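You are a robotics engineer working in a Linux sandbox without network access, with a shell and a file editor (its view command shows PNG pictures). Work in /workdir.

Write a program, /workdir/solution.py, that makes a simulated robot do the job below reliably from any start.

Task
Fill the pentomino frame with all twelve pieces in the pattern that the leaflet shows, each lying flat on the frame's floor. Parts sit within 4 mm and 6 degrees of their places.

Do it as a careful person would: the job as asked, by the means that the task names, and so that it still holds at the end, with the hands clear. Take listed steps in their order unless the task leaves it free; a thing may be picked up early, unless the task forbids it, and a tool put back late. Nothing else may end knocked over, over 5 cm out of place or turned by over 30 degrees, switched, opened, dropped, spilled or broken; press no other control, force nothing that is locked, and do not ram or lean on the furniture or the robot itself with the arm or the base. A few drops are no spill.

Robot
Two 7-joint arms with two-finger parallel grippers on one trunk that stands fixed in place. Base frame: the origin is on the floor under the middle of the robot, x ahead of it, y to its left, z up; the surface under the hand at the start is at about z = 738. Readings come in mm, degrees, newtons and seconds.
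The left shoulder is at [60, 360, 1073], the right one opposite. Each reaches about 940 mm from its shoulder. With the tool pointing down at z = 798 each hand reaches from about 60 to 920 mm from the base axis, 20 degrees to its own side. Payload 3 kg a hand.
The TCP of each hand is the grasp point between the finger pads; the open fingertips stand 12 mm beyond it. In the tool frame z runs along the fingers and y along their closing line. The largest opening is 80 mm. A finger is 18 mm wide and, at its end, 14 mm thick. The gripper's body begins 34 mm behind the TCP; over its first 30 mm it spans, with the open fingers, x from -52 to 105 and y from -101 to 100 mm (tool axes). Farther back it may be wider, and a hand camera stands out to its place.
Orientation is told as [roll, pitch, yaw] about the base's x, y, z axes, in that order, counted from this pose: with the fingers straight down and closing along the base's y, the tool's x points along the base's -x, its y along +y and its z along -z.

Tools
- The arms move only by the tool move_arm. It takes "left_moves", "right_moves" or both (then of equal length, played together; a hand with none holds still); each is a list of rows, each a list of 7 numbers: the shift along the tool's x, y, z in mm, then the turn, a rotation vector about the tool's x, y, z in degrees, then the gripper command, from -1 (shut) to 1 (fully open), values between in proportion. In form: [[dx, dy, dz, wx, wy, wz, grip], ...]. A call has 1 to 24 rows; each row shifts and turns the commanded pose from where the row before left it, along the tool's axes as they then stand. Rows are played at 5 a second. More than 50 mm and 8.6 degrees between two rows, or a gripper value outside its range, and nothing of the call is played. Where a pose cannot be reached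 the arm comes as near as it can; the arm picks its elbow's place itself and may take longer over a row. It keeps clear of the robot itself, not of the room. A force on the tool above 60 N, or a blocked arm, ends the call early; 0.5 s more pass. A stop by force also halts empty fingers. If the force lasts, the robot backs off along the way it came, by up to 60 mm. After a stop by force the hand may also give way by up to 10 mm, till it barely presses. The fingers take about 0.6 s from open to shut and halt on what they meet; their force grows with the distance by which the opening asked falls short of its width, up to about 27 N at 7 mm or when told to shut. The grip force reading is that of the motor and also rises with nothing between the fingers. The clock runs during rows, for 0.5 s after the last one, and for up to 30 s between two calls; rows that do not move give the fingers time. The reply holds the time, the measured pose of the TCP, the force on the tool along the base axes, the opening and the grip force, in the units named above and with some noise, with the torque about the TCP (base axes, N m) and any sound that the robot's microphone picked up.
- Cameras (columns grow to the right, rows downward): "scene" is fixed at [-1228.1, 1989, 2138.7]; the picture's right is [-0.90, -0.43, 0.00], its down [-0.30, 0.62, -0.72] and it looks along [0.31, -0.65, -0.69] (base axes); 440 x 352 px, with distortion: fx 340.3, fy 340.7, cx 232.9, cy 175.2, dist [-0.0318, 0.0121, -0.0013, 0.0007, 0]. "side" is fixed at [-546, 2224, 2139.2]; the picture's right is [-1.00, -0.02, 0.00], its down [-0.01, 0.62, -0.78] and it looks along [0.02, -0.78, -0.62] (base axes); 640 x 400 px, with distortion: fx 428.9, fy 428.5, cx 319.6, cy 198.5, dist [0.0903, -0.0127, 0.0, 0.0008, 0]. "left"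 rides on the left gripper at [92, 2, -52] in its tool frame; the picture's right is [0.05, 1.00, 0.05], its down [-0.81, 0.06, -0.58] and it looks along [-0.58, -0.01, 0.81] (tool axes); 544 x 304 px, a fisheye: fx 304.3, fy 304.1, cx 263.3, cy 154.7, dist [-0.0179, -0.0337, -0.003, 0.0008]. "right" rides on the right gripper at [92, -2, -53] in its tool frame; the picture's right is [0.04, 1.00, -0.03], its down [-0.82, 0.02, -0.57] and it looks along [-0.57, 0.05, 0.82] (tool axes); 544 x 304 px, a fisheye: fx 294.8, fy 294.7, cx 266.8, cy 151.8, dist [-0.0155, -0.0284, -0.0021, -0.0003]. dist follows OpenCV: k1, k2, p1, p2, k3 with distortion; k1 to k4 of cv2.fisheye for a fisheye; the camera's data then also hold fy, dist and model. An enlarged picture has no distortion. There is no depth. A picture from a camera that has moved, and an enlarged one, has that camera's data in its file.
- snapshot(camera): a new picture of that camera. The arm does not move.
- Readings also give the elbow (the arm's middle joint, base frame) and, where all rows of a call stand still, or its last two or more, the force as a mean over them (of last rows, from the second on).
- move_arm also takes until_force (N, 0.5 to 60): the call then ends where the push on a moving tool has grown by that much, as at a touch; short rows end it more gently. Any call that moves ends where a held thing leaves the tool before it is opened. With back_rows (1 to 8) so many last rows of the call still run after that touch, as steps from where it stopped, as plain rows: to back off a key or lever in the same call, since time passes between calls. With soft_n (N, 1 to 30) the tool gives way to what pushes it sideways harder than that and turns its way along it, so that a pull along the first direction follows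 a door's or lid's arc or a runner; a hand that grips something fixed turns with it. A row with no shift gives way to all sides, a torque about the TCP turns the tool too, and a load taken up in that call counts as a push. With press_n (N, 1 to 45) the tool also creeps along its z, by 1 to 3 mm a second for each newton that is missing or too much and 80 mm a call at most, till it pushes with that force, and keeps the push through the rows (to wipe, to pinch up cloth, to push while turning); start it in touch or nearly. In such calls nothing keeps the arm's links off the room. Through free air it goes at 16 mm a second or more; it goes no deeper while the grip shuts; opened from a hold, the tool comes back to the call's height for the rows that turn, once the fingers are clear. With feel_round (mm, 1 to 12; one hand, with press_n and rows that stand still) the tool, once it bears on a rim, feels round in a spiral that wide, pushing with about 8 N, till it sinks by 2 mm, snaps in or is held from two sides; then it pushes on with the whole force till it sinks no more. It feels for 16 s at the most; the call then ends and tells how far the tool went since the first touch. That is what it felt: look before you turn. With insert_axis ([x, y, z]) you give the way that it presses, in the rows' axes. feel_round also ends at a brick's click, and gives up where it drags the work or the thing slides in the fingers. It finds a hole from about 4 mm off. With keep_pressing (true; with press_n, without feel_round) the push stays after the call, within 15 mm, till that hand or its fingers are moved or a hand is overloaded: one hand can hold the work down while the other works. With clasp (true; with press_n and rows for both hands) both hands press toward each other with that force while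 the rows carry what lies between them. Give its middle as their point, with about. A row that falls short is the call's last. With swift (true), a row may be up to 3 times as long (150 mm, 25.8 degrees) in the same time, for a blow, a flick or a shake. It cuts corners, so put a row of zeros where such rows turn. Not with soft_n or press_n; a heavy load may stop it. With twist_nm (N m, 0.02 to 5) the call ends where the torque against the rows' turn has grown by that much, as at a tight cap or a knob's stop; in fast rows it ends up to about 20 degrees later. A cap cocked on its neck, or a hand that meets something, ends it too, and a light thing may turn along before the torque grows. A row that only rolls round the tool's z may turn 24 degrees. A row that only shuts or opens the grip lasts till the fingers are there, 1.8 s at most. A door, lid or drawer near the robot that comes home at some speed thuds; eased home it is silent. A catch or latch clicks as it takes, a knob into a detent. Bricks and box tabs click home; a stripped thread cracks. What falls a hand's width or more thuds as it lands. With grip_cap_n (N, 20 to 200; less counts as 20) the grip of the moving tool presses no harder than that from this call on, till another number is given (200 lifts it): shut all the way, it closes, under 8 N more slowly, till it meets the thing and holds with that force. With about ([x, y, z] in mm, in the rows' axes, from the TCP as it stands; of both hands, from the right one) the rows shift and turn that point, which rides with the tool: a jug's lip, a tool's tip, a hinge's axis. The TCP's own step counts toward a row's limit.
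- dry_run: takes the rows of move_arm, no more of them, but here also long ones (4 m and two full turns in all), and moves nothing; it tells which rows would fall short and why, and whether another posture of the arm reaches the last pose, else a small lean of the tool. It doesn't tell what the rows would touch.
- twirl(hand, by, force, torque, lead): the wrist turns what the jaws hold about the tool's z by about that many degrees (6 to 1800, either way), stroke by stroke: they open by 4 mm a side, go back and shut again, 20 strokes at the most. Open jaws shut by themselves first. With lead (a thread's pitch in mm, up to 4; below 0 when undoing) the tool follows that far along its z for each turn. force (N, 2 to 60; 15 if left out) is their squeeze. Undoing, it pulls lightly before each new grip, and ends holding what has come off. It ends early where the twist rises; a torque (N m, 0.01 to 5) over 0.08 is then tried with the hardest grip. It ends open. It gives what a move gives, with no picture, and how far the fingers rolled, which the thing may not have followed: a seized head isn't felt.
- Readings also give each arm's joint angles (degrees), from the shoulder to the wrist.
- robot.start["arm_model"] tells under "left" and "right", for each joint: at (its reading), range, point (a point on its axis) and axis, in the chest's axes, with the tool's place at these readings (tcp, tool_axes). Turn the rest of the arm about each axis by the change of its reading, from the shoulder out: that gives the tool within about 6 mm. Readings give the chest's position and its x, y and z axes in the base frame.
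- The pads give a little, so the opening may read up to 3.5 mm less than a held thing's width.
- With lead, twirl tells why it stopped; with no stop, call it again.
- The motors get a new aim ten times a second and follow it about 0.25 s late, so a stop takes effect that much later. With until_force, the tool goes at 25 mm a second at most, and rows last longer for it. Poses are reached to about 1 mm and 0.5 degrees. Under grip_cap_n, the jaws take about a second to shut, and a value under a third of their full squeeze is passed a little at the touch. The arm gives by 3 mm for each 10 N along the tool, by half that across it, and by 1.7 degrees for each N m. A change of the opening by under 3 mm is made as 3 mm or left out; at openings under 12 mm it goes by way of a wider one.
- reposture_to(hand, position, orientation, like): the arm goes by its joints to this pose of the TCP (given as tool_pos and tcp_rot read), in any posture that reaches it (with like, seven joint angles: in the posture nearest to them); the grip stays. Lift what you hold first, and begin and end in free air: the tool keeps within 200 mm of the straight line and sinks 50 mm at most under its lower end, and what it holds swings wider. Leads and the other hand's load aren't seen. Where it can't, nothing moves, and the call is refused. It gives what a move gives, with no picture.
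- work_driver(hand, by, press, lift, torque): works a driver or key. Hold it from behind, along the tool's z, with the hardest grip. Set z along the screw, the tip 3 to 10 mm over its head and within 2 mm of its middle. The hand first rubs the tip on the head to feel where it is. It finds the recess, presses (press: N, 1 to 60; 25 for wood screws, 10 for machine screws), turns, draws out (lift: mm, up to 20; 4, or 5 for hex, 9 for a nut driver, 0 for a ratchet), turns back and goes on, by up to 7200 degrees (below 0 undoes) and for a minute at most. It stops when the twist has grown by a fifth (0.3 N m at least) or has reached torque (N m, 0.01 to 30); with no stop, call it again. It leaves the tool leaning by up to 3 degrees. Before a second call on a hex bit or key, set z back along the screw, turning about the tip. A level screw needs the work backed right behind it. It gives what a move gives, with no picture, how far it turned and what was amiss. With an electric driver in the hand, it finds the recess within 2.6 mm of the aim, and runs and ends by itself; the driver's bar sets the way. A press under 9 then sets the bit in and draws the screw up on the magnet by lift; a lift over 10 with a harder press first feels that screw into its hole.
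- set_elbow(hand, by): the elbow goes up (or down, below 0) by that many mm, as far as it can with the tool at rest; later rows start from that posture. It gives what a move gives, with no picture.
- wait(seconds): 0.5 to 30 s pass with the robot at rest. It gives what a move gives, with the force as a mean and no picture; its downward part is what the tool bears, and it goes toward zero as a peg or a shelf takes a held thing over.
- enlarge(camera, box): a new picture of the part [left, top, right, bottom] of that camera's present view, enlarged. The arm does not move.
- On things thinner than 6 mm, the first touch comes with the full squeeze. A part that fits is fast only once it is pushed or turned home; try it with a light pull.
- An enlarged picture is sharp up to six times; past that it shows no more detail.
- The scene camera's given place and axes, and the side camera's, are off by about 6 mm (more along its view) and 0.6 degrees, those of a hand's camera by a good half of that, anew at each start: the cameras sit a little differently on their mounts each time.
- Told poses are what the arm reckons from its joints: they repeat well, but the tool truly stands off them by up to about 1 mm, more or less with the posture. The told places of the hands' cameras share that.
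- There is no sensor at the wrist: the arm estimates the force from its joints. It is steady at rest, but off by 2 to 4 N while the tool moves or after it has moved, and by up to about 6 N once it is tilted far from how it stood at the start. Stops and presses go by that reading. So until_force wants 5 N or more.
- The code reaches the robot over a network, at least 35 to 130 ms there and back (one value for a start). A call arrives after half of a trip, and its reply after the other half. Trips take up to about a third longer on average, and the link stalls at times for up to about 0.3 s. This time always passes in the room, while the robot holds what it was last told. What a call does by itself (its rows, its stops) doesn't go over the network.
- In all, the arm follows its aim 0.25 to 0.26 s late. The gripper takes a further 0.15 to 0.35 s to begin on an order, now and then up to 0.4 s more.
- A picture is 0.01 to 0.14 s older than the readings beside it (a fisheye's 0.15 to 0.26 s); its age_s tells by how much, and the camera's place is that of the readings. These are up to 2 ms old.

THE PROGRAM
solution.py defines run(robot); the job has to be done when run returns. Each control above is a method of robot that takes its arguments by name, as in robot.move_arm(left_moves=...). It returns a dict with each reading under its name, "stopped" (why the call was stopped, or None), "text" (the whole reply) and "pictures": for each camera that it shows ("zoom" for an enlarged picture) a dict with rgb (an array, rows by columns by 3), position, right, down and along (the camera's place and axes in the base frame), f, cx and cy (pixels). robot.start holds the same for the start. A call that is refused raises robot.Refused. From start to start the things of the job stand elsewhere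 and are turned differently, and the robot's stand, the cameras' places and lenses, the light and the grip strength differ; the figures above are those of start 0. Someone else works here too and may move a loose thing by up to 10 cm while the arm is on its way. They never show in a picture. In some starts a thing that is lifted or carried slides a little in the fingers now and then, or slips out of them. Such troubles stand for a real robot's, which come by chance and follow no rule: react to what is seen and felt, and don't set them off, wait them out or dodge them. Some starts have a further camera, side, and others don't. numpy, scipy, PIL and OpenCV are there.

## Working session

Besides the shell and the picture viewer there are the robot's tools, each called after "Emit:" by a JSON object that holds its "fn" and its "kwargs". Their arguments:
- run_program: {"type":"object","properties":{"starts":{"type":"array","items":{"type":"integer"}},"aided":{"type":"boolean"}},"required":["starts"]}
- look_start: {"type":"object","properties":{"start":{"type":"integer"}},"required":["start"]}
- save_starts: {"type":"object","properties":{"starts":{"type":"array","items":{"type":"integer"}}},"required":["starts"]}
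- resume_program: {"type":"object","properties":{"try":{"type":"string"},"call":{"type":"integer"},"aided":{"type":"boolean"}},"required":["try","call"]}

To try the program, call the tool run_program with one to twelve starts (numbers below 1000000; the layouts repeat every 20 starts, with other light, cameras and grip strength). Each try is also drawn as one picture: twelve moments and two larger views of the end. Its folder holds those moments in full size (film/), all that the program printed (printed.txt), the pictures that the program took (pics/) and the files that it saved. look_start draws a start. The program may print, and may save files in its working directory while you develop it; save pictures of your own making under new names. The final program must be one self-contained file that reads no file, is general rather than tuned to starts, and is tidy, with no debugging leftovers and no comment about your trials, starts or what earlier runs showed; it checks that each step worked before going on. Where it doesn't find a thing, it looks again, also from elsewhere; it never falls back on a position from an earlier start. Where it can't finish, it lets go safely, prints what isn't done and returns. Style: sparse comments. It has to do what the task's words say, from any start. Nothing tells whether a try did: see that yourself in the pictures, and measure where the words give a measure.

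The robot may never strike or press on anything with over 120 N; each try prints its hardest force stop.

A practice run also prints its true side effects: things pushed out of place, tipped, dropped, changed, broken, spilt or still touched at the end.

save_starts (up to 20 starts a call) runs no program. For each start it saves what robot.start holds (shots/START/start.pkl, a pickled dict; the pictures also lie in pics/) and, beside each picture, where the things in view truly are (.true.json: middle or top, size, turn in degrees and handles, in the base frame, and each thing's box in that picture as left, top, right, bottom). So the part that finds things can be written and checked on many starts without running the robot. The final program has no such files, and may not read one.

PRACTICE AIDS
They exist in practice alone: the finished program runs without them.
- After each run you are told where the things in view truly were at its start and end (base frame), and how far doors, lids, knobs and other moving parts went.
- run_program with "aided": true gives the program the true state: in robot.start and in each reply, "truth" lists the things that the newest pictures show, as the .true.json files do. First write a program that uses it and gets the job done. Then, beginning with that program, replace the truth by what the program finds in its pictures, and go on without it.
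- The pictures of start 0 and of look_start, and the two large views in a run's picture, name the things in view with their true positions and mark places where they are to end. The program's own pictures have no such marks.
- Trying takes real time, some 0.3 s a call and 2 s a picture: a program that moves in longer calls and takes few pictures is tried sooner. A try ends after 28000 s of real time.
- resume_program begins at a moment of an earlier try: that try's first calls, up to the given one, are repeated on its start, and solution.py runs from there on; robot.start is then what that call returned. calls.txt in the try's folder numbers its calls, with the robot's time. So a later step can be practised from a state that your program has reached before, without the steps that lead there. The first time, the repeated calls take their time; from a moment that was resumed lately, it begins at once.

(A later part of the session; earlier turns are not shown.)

```bash
cd /workdir && cat src/g_arm.py src/h_grasp.py
```

```text
FINGERTIP = 12.0
FULL_OPENING = 80.0
FOLDED_JOINTS = [0, -35, 0, 105, 0, 110, 0]


class Setback(Exception):
    """A step did not work; the piece is looked for and tried again."""


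def finger_points(width):
    half = width / 2
    one = np.vstack([box_points([-9, half, -4], [9, half + 14, FINGERTIP], 8),
                     box_points([-10, half + 4, -20], [10, half + 28, -20], 12),
                     box_points([-12, half + 14, -32], [12, half + 44, -32], 15)])
    return np.vstack([one, one * [1, -1, 1]])


# The gripper's body, its camera and the wrist, in tool axes.
HAND_POINTS = np.vstack([box_points([-45, -101, -34], [45, 101, -34], 19),
                         box_points([-52, -103, -95], [52, 103, -55], 55),
                         box_points([66, -24, -34], [106, 24, -34], 16),
                         box_points([120, -24, -90], [120, 24, -55], 18),
                         box_points([-55, -55, -270], [55, 55, -130], 70)])


def hand_points(width):
    return np.vstack([finger_points(width), HAND_POINTS])


SHUT_HAND = hand_points(0)


def lean_and_yaw(tool):
    """Splits the tool's rotation into a lean off the vertical and a yaw."""
    back = -tool[:3, 2]
    lean = unit(np.cross(UP, back)) * angle_between(UP, back)
    return lean, yaw_of(turn(-lean) @ tool[:3, :3] @ FINGERS_DOWN)


def fingertips_at(point, rotation):
    """The tool's pose at which the lowest edge of the shut fingers lies on a point."""
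    edge = [-9 * np.sign(round(rotation[2, 0], 1)), 0, FINGERTIP]
    return pose(rotation, point - rotation @ edge)


def lean_of(tool):
    return angle_between(UP, -tool[:3, 2])


class Arm:
    def __init__(self, robot, hand):
        self.robot, self.hand = robot, hand
        self.side = 1 if hand == "left" else -1
        self.read(robot.start)
        self.aim = self.tool
        self.opening = FULL_OPENING
        self.lens = robot.start["pictures"][hand]
        self.mount = inverse(self.tool) @ camera_pose(self.lens)
        self.correction = np.eye(4)
        self.board = None
        self.out_of_reach = []
        self.keep_above = 0.0
        model = robot.start["arm_model"][hand]
        joints = np.array(model["point"])
        self.shoulder = joints[0] + robot.start["chest position"]
        self.folded = pose(tool_rotation(0), self.shoulder + [307, 0, 308])
        self.upper_arm, self.forearm = np.linalg.norm(joints[[3, 5]] - joints[[0, 3]], axis=1)
        self.crook = np.arccos(abs(unit(joints[5] - joints[3]) @ model["axis"][4]))
        wrist = np.array(model["tool_axes"]) @ (joints[5] - model["tcp"])
        self.wrist_back, self.wrist_aside = abs(wrist[2]), np.hypot(wrist[0], wrist[1])
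        self.roll_middle = self.side * np.mean(model["range"][6])
        self.roll_half = np.ptp(model["range"][6]) / 2

    def read(self, reply):
        rotation = Rotation.from_euler("xyz", reply[self.hand + "_tcp_rot"], degrees=True).as_matrix()
        self.tool = pose(rotation @ FINGERS_DOWN, reply[self.hand + "_tool_pos"])
        self.width = reply[self.hand + "_width"]
        self.elbow = np.array(reply[self.hand + "_elbow"])
        self.twist = abs(reply[self.hand + "_joint angles"][2])

    def outward(self, position):
        way = position - self.shoulder
        return np.degrees(np.arctan2(way[1], way[0]))

    def easy_yaw(self, position):
        """The yaw at which the last joint stands in the middle of its range."""
        return self.outward(position) + self.roll_middle

    def posture(self, tool):
        """With the elbow up: the wrist from the shoulder, the wrist's link, and how far it is bent."""
        axis = tool[:3, 2]
        forearm = flange = tool[:3, 3] - self.wrist_back * axis - self.shoulder
        bend = 90.0
        for _ in range(3):
            link = unit(forearm - (forearm @ axis) * axis)
            wrist = flange - self.wrist_aside * link
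            length, out = np.linalg.norm(wrist), unit(wrist * [1, 1, 0])
            spread = (self.forearm ** 2 + length ** 2 - self.upper_arm ** 2) / (2 * self.forearm * length)
            slope = np.arcsin(-wrist[2] / length) + np.arccos(min(spread, 1)) + self.crook
            forearm = np.cos(slope) * out - np.sin(slope) * UP
            bend = min(bend, np.degrees(np.arcsin(-axis @ (np.sin(slope) * out + np.cos(slope) * UP))))
        return wrist, link, bend

    def spare(self, tool):
        """How much stretch (mm), roll and bend of the wrist (degrees) the arm has left at a pose.

        A wrist that is nearly straight can lean the tool sideways only by swinging the elbow out.
        """
        wrist, link, bend = self.posture(tool)
        sideways = np.degrees(np.arcsin(abs(tool[:3, 2] @ unit(np.cross(UP, wrist)))))
        upright = wrapped(lean_and_yaw(tool)[1] - self.easy_yaw(tool[:3, 3]))
        roll = -np.degrees(np.arctan2(link @ tool[:3, 1], -link @ tool[:3, 0])) - self.roll_middle
        roll = max(abs(upright), abs(upright + wrapped(roll - upright)))
        stretch = self.upper_arm + self.forearm - np.linalg.norm(wrist)
        return stretch, self.roll_half - roll - 0.3 * sideways, bend - sideways * min(0.4, stretch / 300)

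    def underside(self, tool):
        """The height of the wrist's housing, which comes low when the tool leans far."""
        wrist, link, _ = self.posture(tool)
        return self.shoulder[2] + wrist[2] - 130 * abs(np.cross(tool[:3, 2], link)[2]) - 55

    def reaches(self, tool, margin=8):
        stretch, roll, bend = self.spare(tool)
        return (stretch > margin and roll > 14 and bend > 4 and self.underside(tool) > self.keep_above
                and not any(alike(tool, failed, 45, 15) for failed in self.out_of_reach))

    def raise_elbow(self):
        """Brings the elbow back over the arm, away from the room, if it has drifted aside."""
        if abs(unit(np.cross(UP, self.posture(self.tool)[0])) @ (self.elbow - self.shoulder)) > 55:
            before = self.elbow  #DEV
            with contextlib.suppress(self.robot.Refused):
                self.read(self.robot.set_elbow(hand=self.hand, by=200))
            trace("elbow", self.hand, before, self.elbow, unit(np.cross(UP, self.posture(self.tool)[0])) @ (self.elbow - self.shoulder), offset(inverse(self.aim) @ self.tool))  #DEV

    def fold(self):
        """Folds the arm up high by its joints, which also undoes their drift."""
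        try:
            self.read(self.robot.reposture_to(hand=self.hand, position=self.folded[:3, 3].tolist(),
                                              orientation=[0, 0, 0], like=FOLDED_JOINTS))
            self.aim = self.folded if alike(self.folded, self.tool, 3, 1.5) else self.tool
        except self.robot.Refused:
            for goal in self.way(self.aim, self.folded, 45)[::-6][::-1]:
                self.raise_elbow()
                self.move(goal)
        trace("fold", self.hand, self.twist, self.elbow, quiet=self.twist < 5)  #DEV

    def way(self, start, goal, step):
        """Poses from start to goal that roll the wrist the way its range allows."""
        ends = []
        for tool in (start, goal):
            (lean, yaw), easy = lean_and_yaw(tool), self.easy_yaw(tool[:3, 3])
            ends.append(np.r_[tool[:3, 3], lean, easy + wrapped(yaw - easy)])
        change = ends[1] - ends[0]
        if abs(change[6]) > 340:
            change[6] = wrapped(change[6])
        count = int(max(np.linalg.norm(change[:3]) / step, np.linalg.norm(change[3:]) / 7.5)) + 1
        while True:
            states = ends[0] + np.linspace(0, 1, count + 1)[:, None] * change
            poses = [pose(turn(s[3:6]) @ tool_rotation(s[6]), s[:3]) for s in states]
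            if all(np.linalg.norm(turn_of(inverse(a) @ b)) < 8.4 for a, b in zip(poses, poses[1:])):
                return poses[1:]
            count += 1

    def move(self, *goals, step=45.0, rest=0, **options):
        """Goes through the goals and then rests some rows. Returns why it stopped early, if so."""
        poses = [self.aim]
        for goal in goals:
            poses += self.way(poses[-1], goal, step)
        poses += [poses[-1]] * rest
        grip = 2 * self.opening / FULL_OPENING - 1
        changes = [inverse(a) @ b for a, b in zip(poses, poses[1:])]
        rows = [np.round([*c[:3, 3], *turn_of(c), grip], 4).tolist() for c in changes]
        first = 0
        while first < len(rows):
            leaning = [angle_between(poses[first][:3, 2], p[:3, 2]) > 21 for p in poses[first + 1:first + 25]]
            last = first + [*leaning, True].index(True)
            if first:
                self.raise_elbow()
            try:
                reply = self.robot.move_arm(**{self.hand + "_moves": rows[first:last]}, **options)
            except self.robot.Refused as refusal:
                self.aim = self.tool
                return f"the move was refused ({refusal})"
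            self.read(reply)
            if reply["stopped"]:
                self.aim = self.tool
                return reply["stopped"]
            first = last
        length = np.linalg.norm((poses[-1] - poses[0])[:3, 3])
        if not alike(poses[-1], self.tool, 4 + 0.008 * length, 2.5):
            self.aim = self.tool
            return "the arm fell short of its pose"
        # The commanded pose is not reported, so the estimate of it follows the readings.
        off = inverse(poses[-1]) @ self.tool
        self.aim = poses[-1] @ pose(turn(0.15 * turn_of(off)), min(0.15 + length / 700, 0.8) * off[:3, 3])
        return None

    def go(self, *goals, **options):
        stopped = self.move(*goals, **options)
        if stopped:
            raise Setback(stopped)

    def set_fingers(self, opening):
        opening = float(np.clip(opening, 0, FULL_OPENING))
        self.opening = opening
        for _ in range(3):
            before = self.width
            self.move(rest=1)
            if abs(self.width - opening) < 1.5 or abs(self.width - before) < 0.3:
                break

    def facing(self, point, distance, yaw, pitch, above_middle):
        """The tool's pose at which its camera sees a point so many degrees above the picture's middle."""
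        rotation = tool_rotation(yaw, pitch)
        seen = apply(self.mount, turn([above_middle, 0, 0]) @ UP * distance)
        return pose(rotation, point - rotation @ seen)

    def view(self, points=None):
        """An enlarged picture of the given points, or of the middle of the camera's field."""
        lens = self.lens
        height, width = np.shape(lens["rgb"])[:2]
        low, high = np.array([0.13 * width, 0]), np.array([0.87 * width, height])
        if points is not None:
            local = apply(inverse(self.tool @ self.mount @ self.correction), points)
            local[:, 2] = np.maximum(local[:, 2], 1.0)
            matrix = np.array([[lens["f"], 0, lens["cx"]], [0, lens["f"], lens["cy"]], [0, 0, 1.0]])
            pixels = cv2.fisheye.distortPoints((local[:, :2] / local[:, 2:])[None], matrix,
                                               np.array(lens["dist"], float))[0]
            first = np.clip(pixels.min(0) - 8, low, high - 70)
            low, high = first, np.clip(pixels.max(0) + 8, first + 70, high)
        reply = self.robot.enlarge(camera=self.hand, box=[int(v) for v in (*low, *high)])
        picture = reply["pictures"]["zoom"]
        return View(picture, camera_pose(picture) @ inverse(self.mount), self.width, self.correction)


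# Only the top of a piece is pinched, so that the fingers stay above its neighbours in the frame.
PINCH_DEPTH = 6.0
FIRM_DEPTH = 11.0


class Grasp:
    def __init__(self, on_piece, width, off_centre):
        self.on_piece, self.width, self.off_centre = on_piece, width, off_centre


class Hold:
    """A piece in the fingers. in_hand is its pose in tool axes; it may hang lower by slack."""

    def __init__(self, arm, piece, in_hand):
        self.arm, self.piece, self.in_hand = arm, piece, in_hand
        self.width, self.slack = arm.width, 0.0

    def place(self):
        return self.arm.tool @ self.in_hand

    def tool_for(self, place, height=0.0):
        return shifted(place, height * UP) @ inverse(self.in_hand)

    def depth(self):
        """How far the fingertips reach below the piece's top."""
        tips = apply(inverse(self.in_hand), [[-9, 0, FINGERTIP], [9, 0, FINGERTIP]])
        return self.piece.size / 2 - tips[:, 2].min()


def grasps_of(piece, place, depth, swings=(0,)):
    """Tool poses, in the piece's axes, at which both pads bear on opposite faces of its top layer."""
    size = piece.size
    found = []
    for axes in CUBE_TURNS:
        if (place[:3, :3] @ axes)[2, 2] > -0.6:
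            continue
        cells = piece.centres @ axes
        top = cells[cells[:, 2] < cells[:, 2].min() + 1]
        lanes = np.unique(np.round(top[:, 0], 3))
        for x in (lanes[:, None] + [-2.5, 0, 2.5, size / 2]).ravel():
            near = top[np.abs(top[:, 0] - x) < size / 2 + 11]
            ends = near[:, 1].min(), near[:, 1].max()
            covered = np.clip(size / 2 + 9 - np.abs(near[:, 0] - x), 0, 18)
            bearing = min(covered[np.abs(near[:, 1] - end) < 1].sum() for end in ends)
            width = ends[1] - ends[0] + size * (1 - GAP)
            if bearing < 15 or width > FULL_OPENING - 12:
                continue
            pivot = pose(axes) @ pose(None, [x, np.mean(ends), top[0, 2] - size / 2 + depth - 6])
            for swing in swings:
                tool = pivot @ pose(turn([0, swing, 0])) @ pose(None, [0, 0, 6 - FINGERTIP])
                fingers = apply(tool, np.vstack([finger_points(width + 4), hand_points(width + 16)]))
                if box_distance(fingers, piece.body.boxes).min() > 1.2:
                    found.append(Grasp(tool, width, np.hypot(x, np.mean(ends))))
    return found


def clearance(points, solids, enough=12.0):
    """The least distance from the points to any of the solids, given as (pose, boxes)."""
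    least = enough
    for place, boxes in solids:
        local = apply(inverse(place), points)
        near = ((local > boxes[:, 0].min(0) - enough) & (local < boxes[:, 1].max(0) + enough)).all(1)
        if near.any():
            least = min(least, box_distance(local[near], boxes).min())
    return least


PITCHES = np.arange(-54, 55, 2.0)
UP_AT_PITCH = np.array([tool_rotation(0, pitch)[2] for pitch in PITCHES])


def layings(piece, in_hand, width):
    """The tool's pitches at which a piece can be laid on a level top, as (cost, pitch), best first."""
    lowest = (apply(in_hand, piece.body.corners) @ UP_AT_PITCH.T).min(0)
    free = (hand_points(width + 12) @ UP_AT_PITCH.T).min(0) > lowest + 2.5
    found = []
    for pitch, up in zip(PITCHES[free], UP_AT_PITCH[free] @ in_hand[:3, :3]):
        flips, tilt = piece.flips_needed(up), np.degrees(np.arccos(min(np.abs(up).max(), 1)))
        found.append((150 * (flips if tilt < (10 if flips == 1 else 30) else 3) + 2 * tilt, pitch))
    return sorted(found)


def side_gaps(piece, seat, solids, shifts=np.zeros(3)):
    """The gaps at the ends of each side of a piece at seat, or at each of some shifts from it."""
    rim = piece.body.points[piece.body.first[:, 2] > 0.5].reshape(-1, 6, 3)
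    rim = np.vstack([1.07 * rim[:, 0] - 0.07 * rim[:, -1], 1.07 * rim[:, -1] - 0.07 * rim[:, 0]])
    points = apply(seat, rim * [1, 1, 0]) + shifts[..., None, :]
    gaps = [box_distance(apply(inverse(place), points), boxes) for place, boxes in solids]
    return np.min([np.full(points.shape[:-1], 10.0), *gaps], axis=0)


def roomiest(piece, solids):
    """The pose near the piece's home at which it passes the solids most easily."""
    shifts = box_points([-6, -6, 0], [6, 6, 0], 0.5)
    room = np.minimum(side_gaps(piece, piece.home, solids, shifts).min(-1), 2.0)
    start = shifts[np.argmax(room - 0.02 * np.linalg.norm(shifts, axis=1))]

    def seat(x):
        return piece.home @ pose(yawed(x[2]), [x[0], x[1], 0])

    def crowding(x):
        return np.r_[np.exp(-np.maximum(side_gaps(piece, seat(x), solids), -3) / 0.5), 0.015 * x * [1, 1, 6]]

    return seat(least_squares(crowding, start + 0.01, diff_step=1e-3).x)
```

```bash
cd /workdir && cat src/i_scene.py
```

```text
TABLE_HEIGHT = 738.0
ROUGH_CELL = 19.3
CLUTTER_HEIGHT = 140.0
LEVEL = (5, 5, 0.02, 0.01, 0.01, 10)

# How the cameras look at the empty frame: yaw, pitches, distance.
FRAME_VIEWS = ((0, (20, 10, 0), 300), (75, (0, -10), 215), (-120, (0, -10), 215), (-10, (0, -10), 190),
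               (-65, (0, -10), 240), (35, (-10, 0), 260))

# Where the cameras look for pieces: spots from the frame's middle, yaw, distance, heights in cells.
SWEEPS = (([(x, 10) for x in (-310, -100, 100, 310)], 0, 430, [1.0]),
          ([(0, 0)], 0, 270, [1.7, 2.6]),
          ([(0, 0)], -70, 270, [1.7, 2.6]),
          ([(x, y) for x in (-380, -130, 130, 380) for y in (-130, 140)], 30, 330, [1.0]))


class Scene:
    """What is known of the table, and the arm movements for looking at it."""

    def __init__(self, robot):
        self.arms = [Arm(robot, "left"), Arm(robot, "right")]
        self.size = ROUGH_CELL
        self.frame = self.frame_body = self.leaflet = None
        self.pieces = []
        self.held = None
        self.stale = True

    def at(self, x, y, z=0.0):
        return apply(self.frame, [x, y, z])

    def ahead(self):
        return yaw_of(self.frame) + 90

    def nearer_first(self, point):
        return sorted(self.arms, key=lambda arm: np.linalg.norm(point - arm.shoulder))

    def sheet(self):
        back = (BOARD_MIDDLE[1] + BOARD_HALF[1]) * self.size + LEAFLET_SET_BACK
        return self.frame @ pose(turn([LEAFLET_SLOPE, 0, 0]), [0, back, -BOARD_HEIGHT * self.size])

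    def occluders(self, but=None):
        return [(self.frame, self.frame_body.boxes)] + [
            (p.place, p.body.boxes) for p in self.pieces if p is not but and p.place is not None]

    def solids(self, but=None):
        table = -BOARD_HEIGHT * self.size
        low, high = (BOARD_MIDDLE - BOARD_HALF) * self.size, (BOARD_MIDDLE + BOARD_HALF) * self.size
        stops = (PLAN_IN_CELLS / 2 + 0.45) * self.size
        fixed = [[[-2000, -2000, table - 200], [2000, 2000, table]], [[*low, table], [*high, 0]],
                 [[*-stops, 0], [*stops, 0.45 * self.size]]]
        left, right = self.leaflet or (-320, 320)
        return [(self.frame, np.array(fixed)), (self.sheet(), np.array([[[left, 0, -150], [right, 305, 7.0]]])),
                *self.occluders(but)]

    def overhang(self, tool, width):
        """How far the hand reaches low over the table beside the board, where other things stand."""
        if self.frame is None:
            return 0.0
        points = apply(inverse(self.frame) @ tool, hand_points(width))
        beyond = np.abs(points[:, 0]) - BOARD_HALF[0] * self.size - 30
        return max(0.0, np.minimum(beyond, CLUTTER_HEIGHT - points[:, 2]).max())

    def park(self, arm):
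        if not alike(arm.tool, arm.folded, 15, 5):
            if self.frame is not None and (arm.tool[2, 3] < self.frame[2, 3] + 140 or lean_of(arm.tool) > 20):
                clear = arm.aim[:3, 3] + 0.25 * (arm.folded[:3, 3] - arm.aim[:3, 3])
                arm.move(*self.route(arm, pose(tool_rotation(lean_and_yaw(arm.aim)[1]), clear)))
            arm.fold()

    def route(self, arm, goal):
        """Goals that lead up, over everything and down; the hand turns only well inside the board."""
        if self.frame is None:
            return [goal]
        points = hand_points(FULL_OPENING)
        if self.held and self.held.arm is arm:
            corners = apply(self.held.in_hand, self.held.piece.body.corners)
            points = np.vstack([points, corners + [0, 0, self.held.slack]])
        tops = [apply(p.place, p.body.corners)[:, 2].max() for p in self.pieces if p.place is not None]
        top = max([self.frame[2, 3] + (FLOOR + 1) * self.size, *tops]) + 12
        height = top - min(min(*(points @ t[2, :3]), arm.underside(t) - t[2, 3])
                           for t in [arm.aim, *arm.way(arm.aim, goal, 1e3)])
        legs = []
        for tool in (arm.aim, goal):
            raised = shifted(tool, UP * max(0.0, height - tool[2, 3]))
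            inside = np.clip(apply(inverse(self.frame), raised[:3, 3]), [-320, -1e3, -1e3], [320, 150, 1e3])
            legs.append([raised, pose(tool[:3, :3], self.at(*inside))])
        direct = arm.way(legs[0][0], legs[1][0], 20)
        allowed = max(self.overhang(leg[0], arm.width) for leg in legs) + 1
        solids = self.solids()
        if all(clearance(apply(t, points), solids) > 4 and self.overhang(t, arm.width) < allowed
               and arm.spare(t)[0] > 4 for t in direct):
            goals = [legs[0][0], legs[1][0], goal]
        else:
            goals = [*legs[0], *legs[1][::-1], goal]
        return [b for a, b in zip([arm.aim, *goals], goals) if not np.allclose(a, b, atol=1e-3)]

    def travel(self, arm, goal, **options):
        for other in self.arms:
            if other is not arm or (arm.twist > 60 and not self.held):
                self.park(other)
        arm.raise_elbow()
        over = goal
        while self.overhang(over, max(arm.width, arm.opening)):
            over = shifted(over, 20 * UP)
        stopped = arm.move(*self.route(arm, over), **options)
        if not stopped and over is not goal:
            stopped = arm.move(goal, step=5, rest=2, until_force=10)
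        if stopped:
            if arm.opening > 0 or arm.width > 15:
                arm.out_of_reach.append(goal)
            raise Setback(stopped)

    def face(self, arm, point, distance, yaws, pitches, above_middle=6):
        """Points a camera at a place, in the first of the postures that is free and in reach."""
        solids = self.solids() if self.frame is not None else []
        for pitch, yaw in itertools.product(pitches, yaws):
            tool = arm.facing(point, distance, yaw, pitch, above_middle)
            if (arm.reaches(tool, 12) and not self.overhang(tool, FULL_OPENING)
                    and clearance(apply(tool, hand_points(FULL_OPENING)), solids) > 10):
                arm.opening = FULL_OPENING
                self.travel(arm, tool, rest=2)
                return True
        return False

    def view(self, arm, points=None):
        view = arm.view(points)
        tone = board_tone(view, self.frame, self.size)
        view.board = arm.board = arm.board if tone is None else tone
        return view

    def search_frame(self):
        for x, y in ((620, -40), (620, 40), (620, -220), (620, 220), (500, -60), (740, 60)):
            point = np.array([x, y, TABLE_HEIGHT])
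            arm = self.nearer_first(point)[0]
            if self.face(arm, point, 420, [0], (10, 0, -10), 10):
                guess = pose(yawed(-90), point + UP * BOARD_HEIGHT * self.size)
                fit = find_frame(arm.view(), self.size, guess, (220, 320), range(-30, 31, 2))
                trace("frame", fit.support, fit.count, fit.place[:3, 3])  #DEV
                if fit.support > 0.8 and fit.count > 150:
                    self.frame, self.frame_body = levelled(fit.place, fit.place[2, 3]), frame_body(self.size)
                    return
        raise Setback("the frame was not found")

    def measure_frame(self):
        """Looks at the frame from several sides and touches its floor, with each hand."""
        size, sightings, touches = self.size, [], []
        for arm in self.nearer_first(self.frame[:3, 3])[::-1]:
            for yaw, pitches, distance in FRAME_VIEWS:
                yaws = self.ahead() + arm.side * yaw * np.array([1, 0.75, 0.5])
                enough = sum(hand == arm.hand for hand, _, _ in sightings) >= 4
                if not enough and self.face(arm, self.at(0, 0, size), distance, yaws, pitches, 8):
                    view = self.view(arm)
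                    fit = find_frame(view, size, self.frame, (150, 170), (-2, 0, 2))
                    trace("calib", arm.hand, fit.support, fit.count)  #DEV
                    if fit.support > 0.88:
                        sightings.append((arm.hand, view.told, inverse(view.camera) @ fit.place))
                        self.adopt(*calibrate(sightings, touches, size))
            if sum(hand == arm.hand for hand, _, _ in sightings) < 3:
                raise Setback("the frame could not be measured")
            floor = pose(tool_rotation(self.ahead()), self.at(0, 0, FLOOR * self.size + FINGERTIP))
            arm.opening = 20.0
            self.travel(arm, shifted(floor, 19 * UP), rest=1)
            arm.move(shifted(floor, -16 * UP), step=1.5, until_force=7)
            trace("touch", arm.tool[2, 3] - floor[2, 3])  #DEV
            if abs(arm.tool[2, 3] - floor[2, 3]) > 14:
                raise Setback("the frame's floor was not felt")
            touches.append(arm.tool[2, 3] - FINGERTIP)
            self.adopt(*calibrate(sightings, touches, size))
            arm.go(shifted(floor, 50 * UP))
        trace("size", self.size, self.frame[:3, 3], yaw_of(self.frame), np.array(touches) - self.at(0, 0, FLOOR * self.size)[2])  #DEV
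        if np.ptp(touches) > 2.5:
            raise Setback("the hands felt the frame's floor at different heights")

    def adopt(self, corrections, frame, size):
        self.frame, self.size, self.frame_body = frame, size, frame_body(size)
        for arm in self.arms:
            arm.correction = corrections.get(arm.hand, arm.correction)
            arm.keep_above = frame[2, 3] + (FLOOR + 1) * size + 12

    def read_leaflet(self):
        sheet = self.sheet()
        middle = 0.0
        for attempt, (aside, distance) in enumerate(((0, 380), (0, 380), (0, 440), (110, 400), (-110, 400))):
            point = apply(sheet, [middle + aside, 145, 0])
            arm = self.nearer_first(self.frame[:3, 3])[attempt == 2]
            yaws = (self.ahead(), (self.ahead() + arm.outward(point)) / 2)
            if not self.face(arm, point, distance, yaws, (-25, -18, -10, -32, -40), 6):
                continue
            whole = arm.view(apply(sheet, box_points([middle + aside - 290, 0, 0], [middle + aside + 290, 280, 0], 300)))
            plan = find_plan(whole, sheet)
            if plan is None:
                continue
            middle = apply(inverse(sheet), plan[:3, 3])[0] - 2 * PANEL[0]
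            pattern = read_pattern(arm.view(apply(plan, 1.2 * plan_body().corners)), plan)
            panels = apply(plan, box_points([-4.3 * PANEL[0], 0, 0], [0, 2.2 * PANEL[1], 0], 40))
            trace("plan", apply(inverse(sheet), plan[:3, 3]), pattern is not None, whole.shows(panels).mean())  #DEV
            if pattern and (whole.shows(panels).all() or attempt > 1):
                self.leaflet = (middle - 225, middle + 225)
                self.pieces = [Piece(name, pattern[name], printed, self.size)
                               for name, printed in read_steps(whole, plan, pattern).items()]
                trace("order", "".join(p.name for p in self.pieces))  #DEV
                return
        raise Setback("the leaflet could not be read")

    def hovering(self, piece, place):
        """How far a piece at this pose would be from touching anything; below 0 it would be sunk in."""
        return clearance(apply(place, piece.sketch.points), self.solids(piece))

    def resting(self, view, piece, fit):
        """Prefers a pose flat on the board, the table or the frame's floor, and marks impossible poses down."""
        place = piece.nearest_twin(fit.place, yawed(yaw_of(fit.place)))
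        sight, others = place[:3, 3] - view.eye, self.occluders(piece)
        hover, tilt = self.hovering(piece, place), angle_between(place[:3, 2], UP)
        for level in (0, -BOARD_HEIGHT, FLOOR):
            height = self.frame[2, 3] + (level + 0.5) * self.size
            slide = (height - place[2, 3]) / sight[2]
            if abs(slide) < 0.045 and tilt < 45:
                guess = levelled(shifted(place, slide * sight), height)
                flat = fit_loose(view, piece, guess, CLOSE[1:], (5, 5, 0.15, 0.01, 0.01, 10), others)
                low = apply(flat.place, piece.centres) + (4 - 0.5 * self.size) * UP
                allowance = 0.2 if abs(hover) > 1.2 and tilt < 8 else 0.04
                if flat.support > fit.support - allowance and abs(clearance(low, self.solids(piece)) - 4) < 1.5:
                    return Fit(flat.place, max(flat.support, fit.support))
        if np.linalg.norm(sight) < 300:
            return Fit(place, fit.support * np.interp(hover, [-7, -3, 3, 7], [0.8, 1, 1, 0.9]))
        # From afar the distance is unsure, so the piece is moved along the line of sight till it rests.
        along = (shifted(place, slide * sight) for slide in sorted(np.arange(-0.09, 0.06, 0.003), key=abs))
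        return next((Fit(p, fit.support) for p in along if -1.5 < self.hovering(piece, p) < 0.5),
                    Fit(place, 0.8 * fit.support))

    def charts_from_above(self, spots, yaw, distance, levels):
        charts = []
        for x, y in spots:
            point = self.at(x, y, self.size)
            arm = self.nearer_first(point)[0]
            if self.face(arm, point, distance, [self.ahead() - arm.side * yaw], (10, 0, -10, -20), 10):
                view, half = self.view(arm), distance * np.array([0.64, 0.68])
                charts += [Chart(view, pose(None, self.at(x, y, level * self.size)), half, 2.5, self.seated_solids())
                           for level in levels]
        return charts

    def seated(self):
        return [piece for piece in self.pieces if piece.seat is not None]

    def seated_solids(self):
        return [(p.place, p.body.boxes) for p in self.seated()]

    def credit(self, piece, fit, view, found):
        """How far a sighting counts: less if it is scant, stands oddly, covers a found piece or proved wrong."""
        behind = 2 * apply(fit.place, piece.centres) - view.eye
        covers = sum(rays_blocked(apply(inverse(p.place), behind), apply(inverse(p.place), view.eye), p.body.boxes)
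                     .sum() for p in found) > 2
        refuted = any(alike(fit.place, place, 30, 181) for place in piece.not_at)
        return (min(1.0, 0.6 + fit.count / 100) * (0.95 if piece.flips_needed(fit.place[2, :3]) else 1)
                * (0.78 if covers or refuted else 1))

    def survey(self):
        """Finds every piece that is not yet seated, looking again from elsewhere for doubtful ones."""
        scores = {piece: LIKELY for piece in self.pieces if piece.seat is None}
        for piece in scores:
            piece.last_place, piece.place = piece.last_place if piece.place is None else piece.place, None
        hiding = [(self.frame, self.frame_body.boxes[1:]), *self.seated_solids()]
        for sweep in SWEEPS:
            charts = self.charts_from_above(*sweep) if min(scores.values(), default=1) <= SURE else []
            for sightings, piece in itertools.product((proper_sightings, odd_sightings), scores):
                if not charts or scores[piece] > SURE:
                    continue
                found = [other for other in scores if scores[other] > SURE]
                for fit, view in sightings(charts, piece, hiding):
                    credit = self.credit(piece, fit, view, found)
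                    if credit * fit.support > scores[piece]:
                        fit = self.resting(view, piece, fit)
                    if credit * fit.support > scores[piece]:
                        scores[piece], piece.place = credit * fit.support, fit.place
                    if scores[piece] > SURE + 0.08:
                        break
                trace("found", piece.name, scores[piece], told(self, piece, piece.place))  #DEV
        self.stale = False

    def look_closely(self, arm, piece, yaw):
        """Measures a loose piece from near by. False if it is not where it was thought to be."""
        point = piece.place[:3, 3]
        yaws = (yaw, arm.outward(point))
        if not any(self.face(arm, point, distance, yaws, (0, -12, -24), 3) for distance in (160, 210, 270)):
            return False
        view = self.view(arm, point + box_points([-62, -62, 0], [62, 62, 0], 200))
        others = self.occluders(piece)

        def fitted(guess):
            return self.resting(view, piece, fit_loose(view, piece, guess, CLOSE, others=others))

        fit = fitted(piece.place)
        if alike(self.seat_of(piece), piece.home, 40, 45):
            at_home = (fit_loose(view, piece, self.frame @ piece.home, r, LEVEL, others) for r in (FINE, CLOSE[1:]))
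            fit = max(fit, *at_home, key=by_support)
        for faces, top in itertools.product((piece.faces()[:1], piece.faces()[1:]), (0.5, 1.1, -0.1)):
            if fit.support < SURE:
                guesses = (pose_near(view, piece, point + UP * top * self.size, face, others).place for face in faces)
                fit = max([fit, *map(fitted, guesses)], key=by_support)
        trace("close", piece.name, arm.hand, fit.support, told(self, piece, fit.place), "blend", blending(view, piece.body, fit.place, others))  #DEV
        if fit.support > LIKELY:
            piece.place = fit.place
        return fit.support > LIKELY

    def assembly(self):
        """The frame and the seated pieces as one body."""
        parts = [(np.eye(4), self.frame_body)] + [(p.seat, p.body) for p in self.seated()]
        boxes = [apply(t, b.boxes.mean(1))[:, None] + b.boxes - b.boxes.mean(1)[:, None] for t, b in parts]
        return Body(np.vstack(boxes), np.vstack([apply(t, b.points) for t, b in parts]),
                    np.vstack([b.first @ t[:3, :3].T for t, b in parts]),
                    np.vstack([b.second @ t[:3, :3].T for t, b in parts]),
                    np.vstack([np.full((len(b.points), 1), b.bevel) for _, b in parts]),
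                    np.concatenate([b.trust for _, b in parts]))

    def frame_views(self, arm):
        """Pictures of both halves of the frame, with the camera's pose corrected by its walls."""
        x, y = PLAN_IN_CELLS / 2 * self.size
        halves = [apply(self.frame, box_points([a, -y, self.size], [a + x, y, 1.6 * self.size], 300)) for a in (-x, 0)]
        for yaw, distance in ((0, 205), (30, 240), (-30, 240)):
            if not self.face(arm, self.at(0, 0, 1.4 * self.size), distance, [self.ahead() + yaw], (15, 8, 0, -10)):
                continue
            views = [self.view(arm, half) for half in halves]
            fit = fit_edges(views, self.frame_body, self.frame, (3, 2, 1, 0.7), (2, 2, 1, 0.1, 0.1, 1),
                            self.seated_solids())
            trace("reg", fit.support, offset(inverse(self.frame) @ fit.place))  #DEV
            if fit.support > 0.5:
                for view in views:
                    view.camera = self.frame @ inverse(fit.place) @ view.camera
                return views
        raise Setback("the frame is not where it was")

    def seat_of(self, piece):
        """The pose of a piece in the frame's axes."""
        return piece.nearest_twin(inverse(self.frame) @ piece.place, np.eye(3))

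    def seat(self, piece):
        piece.seat = levelled(self.seat_of(piece), piece.home[2, 3])
        piece.place = self.frame @ piece.seat

    def fit_on_floor(self, views, piece):
        """Fits a piece that was seated, searching the farther round its last pose the worse it fits."""
        neighbours = [(inverse(piece.home) @ p.home, p.body.boxes) for p in self.seated() if p is not piece]
        loose = [(p.place, p.body.boxes) for p in self.pieces if p.seat is None and p.place is not None]
        inner = np.array([COLUMNS, ROWS]) / 2 * self.size + 1

        def fitted(guess, reaches):
            corners = apply(inverse(self.frame) @ guess, piece.body.corners)[:, :2]
            into_wall = np.maximum(corners.max(0) - inner, 0) + np.minimum(corners.min(0) + inner, 0)
            guess = shifted(guess, -self.frame[:3, :2] @ into_wall)
            others = [(self.frame, self.frame_body.boxes), *loose, *((guess @ t, boxes) for t, boxes in neighbours)]
            return fit_piece(views, piece, guess, reaches, LEVEL, others)

        fit = max(fitted(piece.place, FINE), fitted(piece.place, CLOSE[1:]), key=by_support)
        if fit.support < SURE:
            far = max((fitted(guess, CLOSE[1:]) for view in views for guess in slid_poses(view, piece)), key=by_support)
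            fit = far if far.support > max(LIKELY, fit.support + 0.05) else fit
        if fit.support < 0.85:
            shifts = box_points([-2, -2, 0], [2, 2, 0], 1.4)
            fit = max(fit, *(fitted(shifted(fit.place, shift), FINE) for shift in shifts), key=by_support)
        return fit

    def lying_over(self, piece, place):
        """The loose pieces that lie in or over the space which a piece takes up at some place."""
        space = apply(place, np.vstack([piece.body.corners + k * self.size * UP for k in (0, 1)]))
        return [other for other in self.pieces if other is not piece and other.seat is None
                and other.place is not None and not alike(self.seat_of(other), other.home, 3.3, 4)
                and clearance(space, [(other.place, other.body.boxes)]) < 8]

    def inspect(self, arm):
        """Measures the uncovered pieces on the frame's floor; those not found there count as loose again."""
        pieces = [piece for piece in self.seated() if not self.lying_over(piece, piece.place)]
        views = self.frame_views(arm) if pieces else []
        for piece, fit in [(piece, self.fit_on_floor(views, piece)) for piece in pieces]:
            trace("  seat", piece.name, fit.support, offset(inverse(self.frame @ piece.home) @ fit.place)[[0, 1, 5]], quiet=alike(piece.place, fit.place, .6, .6) and fit.support > .7)  #DEV
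            if fit.support > LIKELY:
                piece.place, piece.seat = fit.place, inverse(self.frame) @ fit.place
            else:
                piece.seat, self.stale = None, True
```

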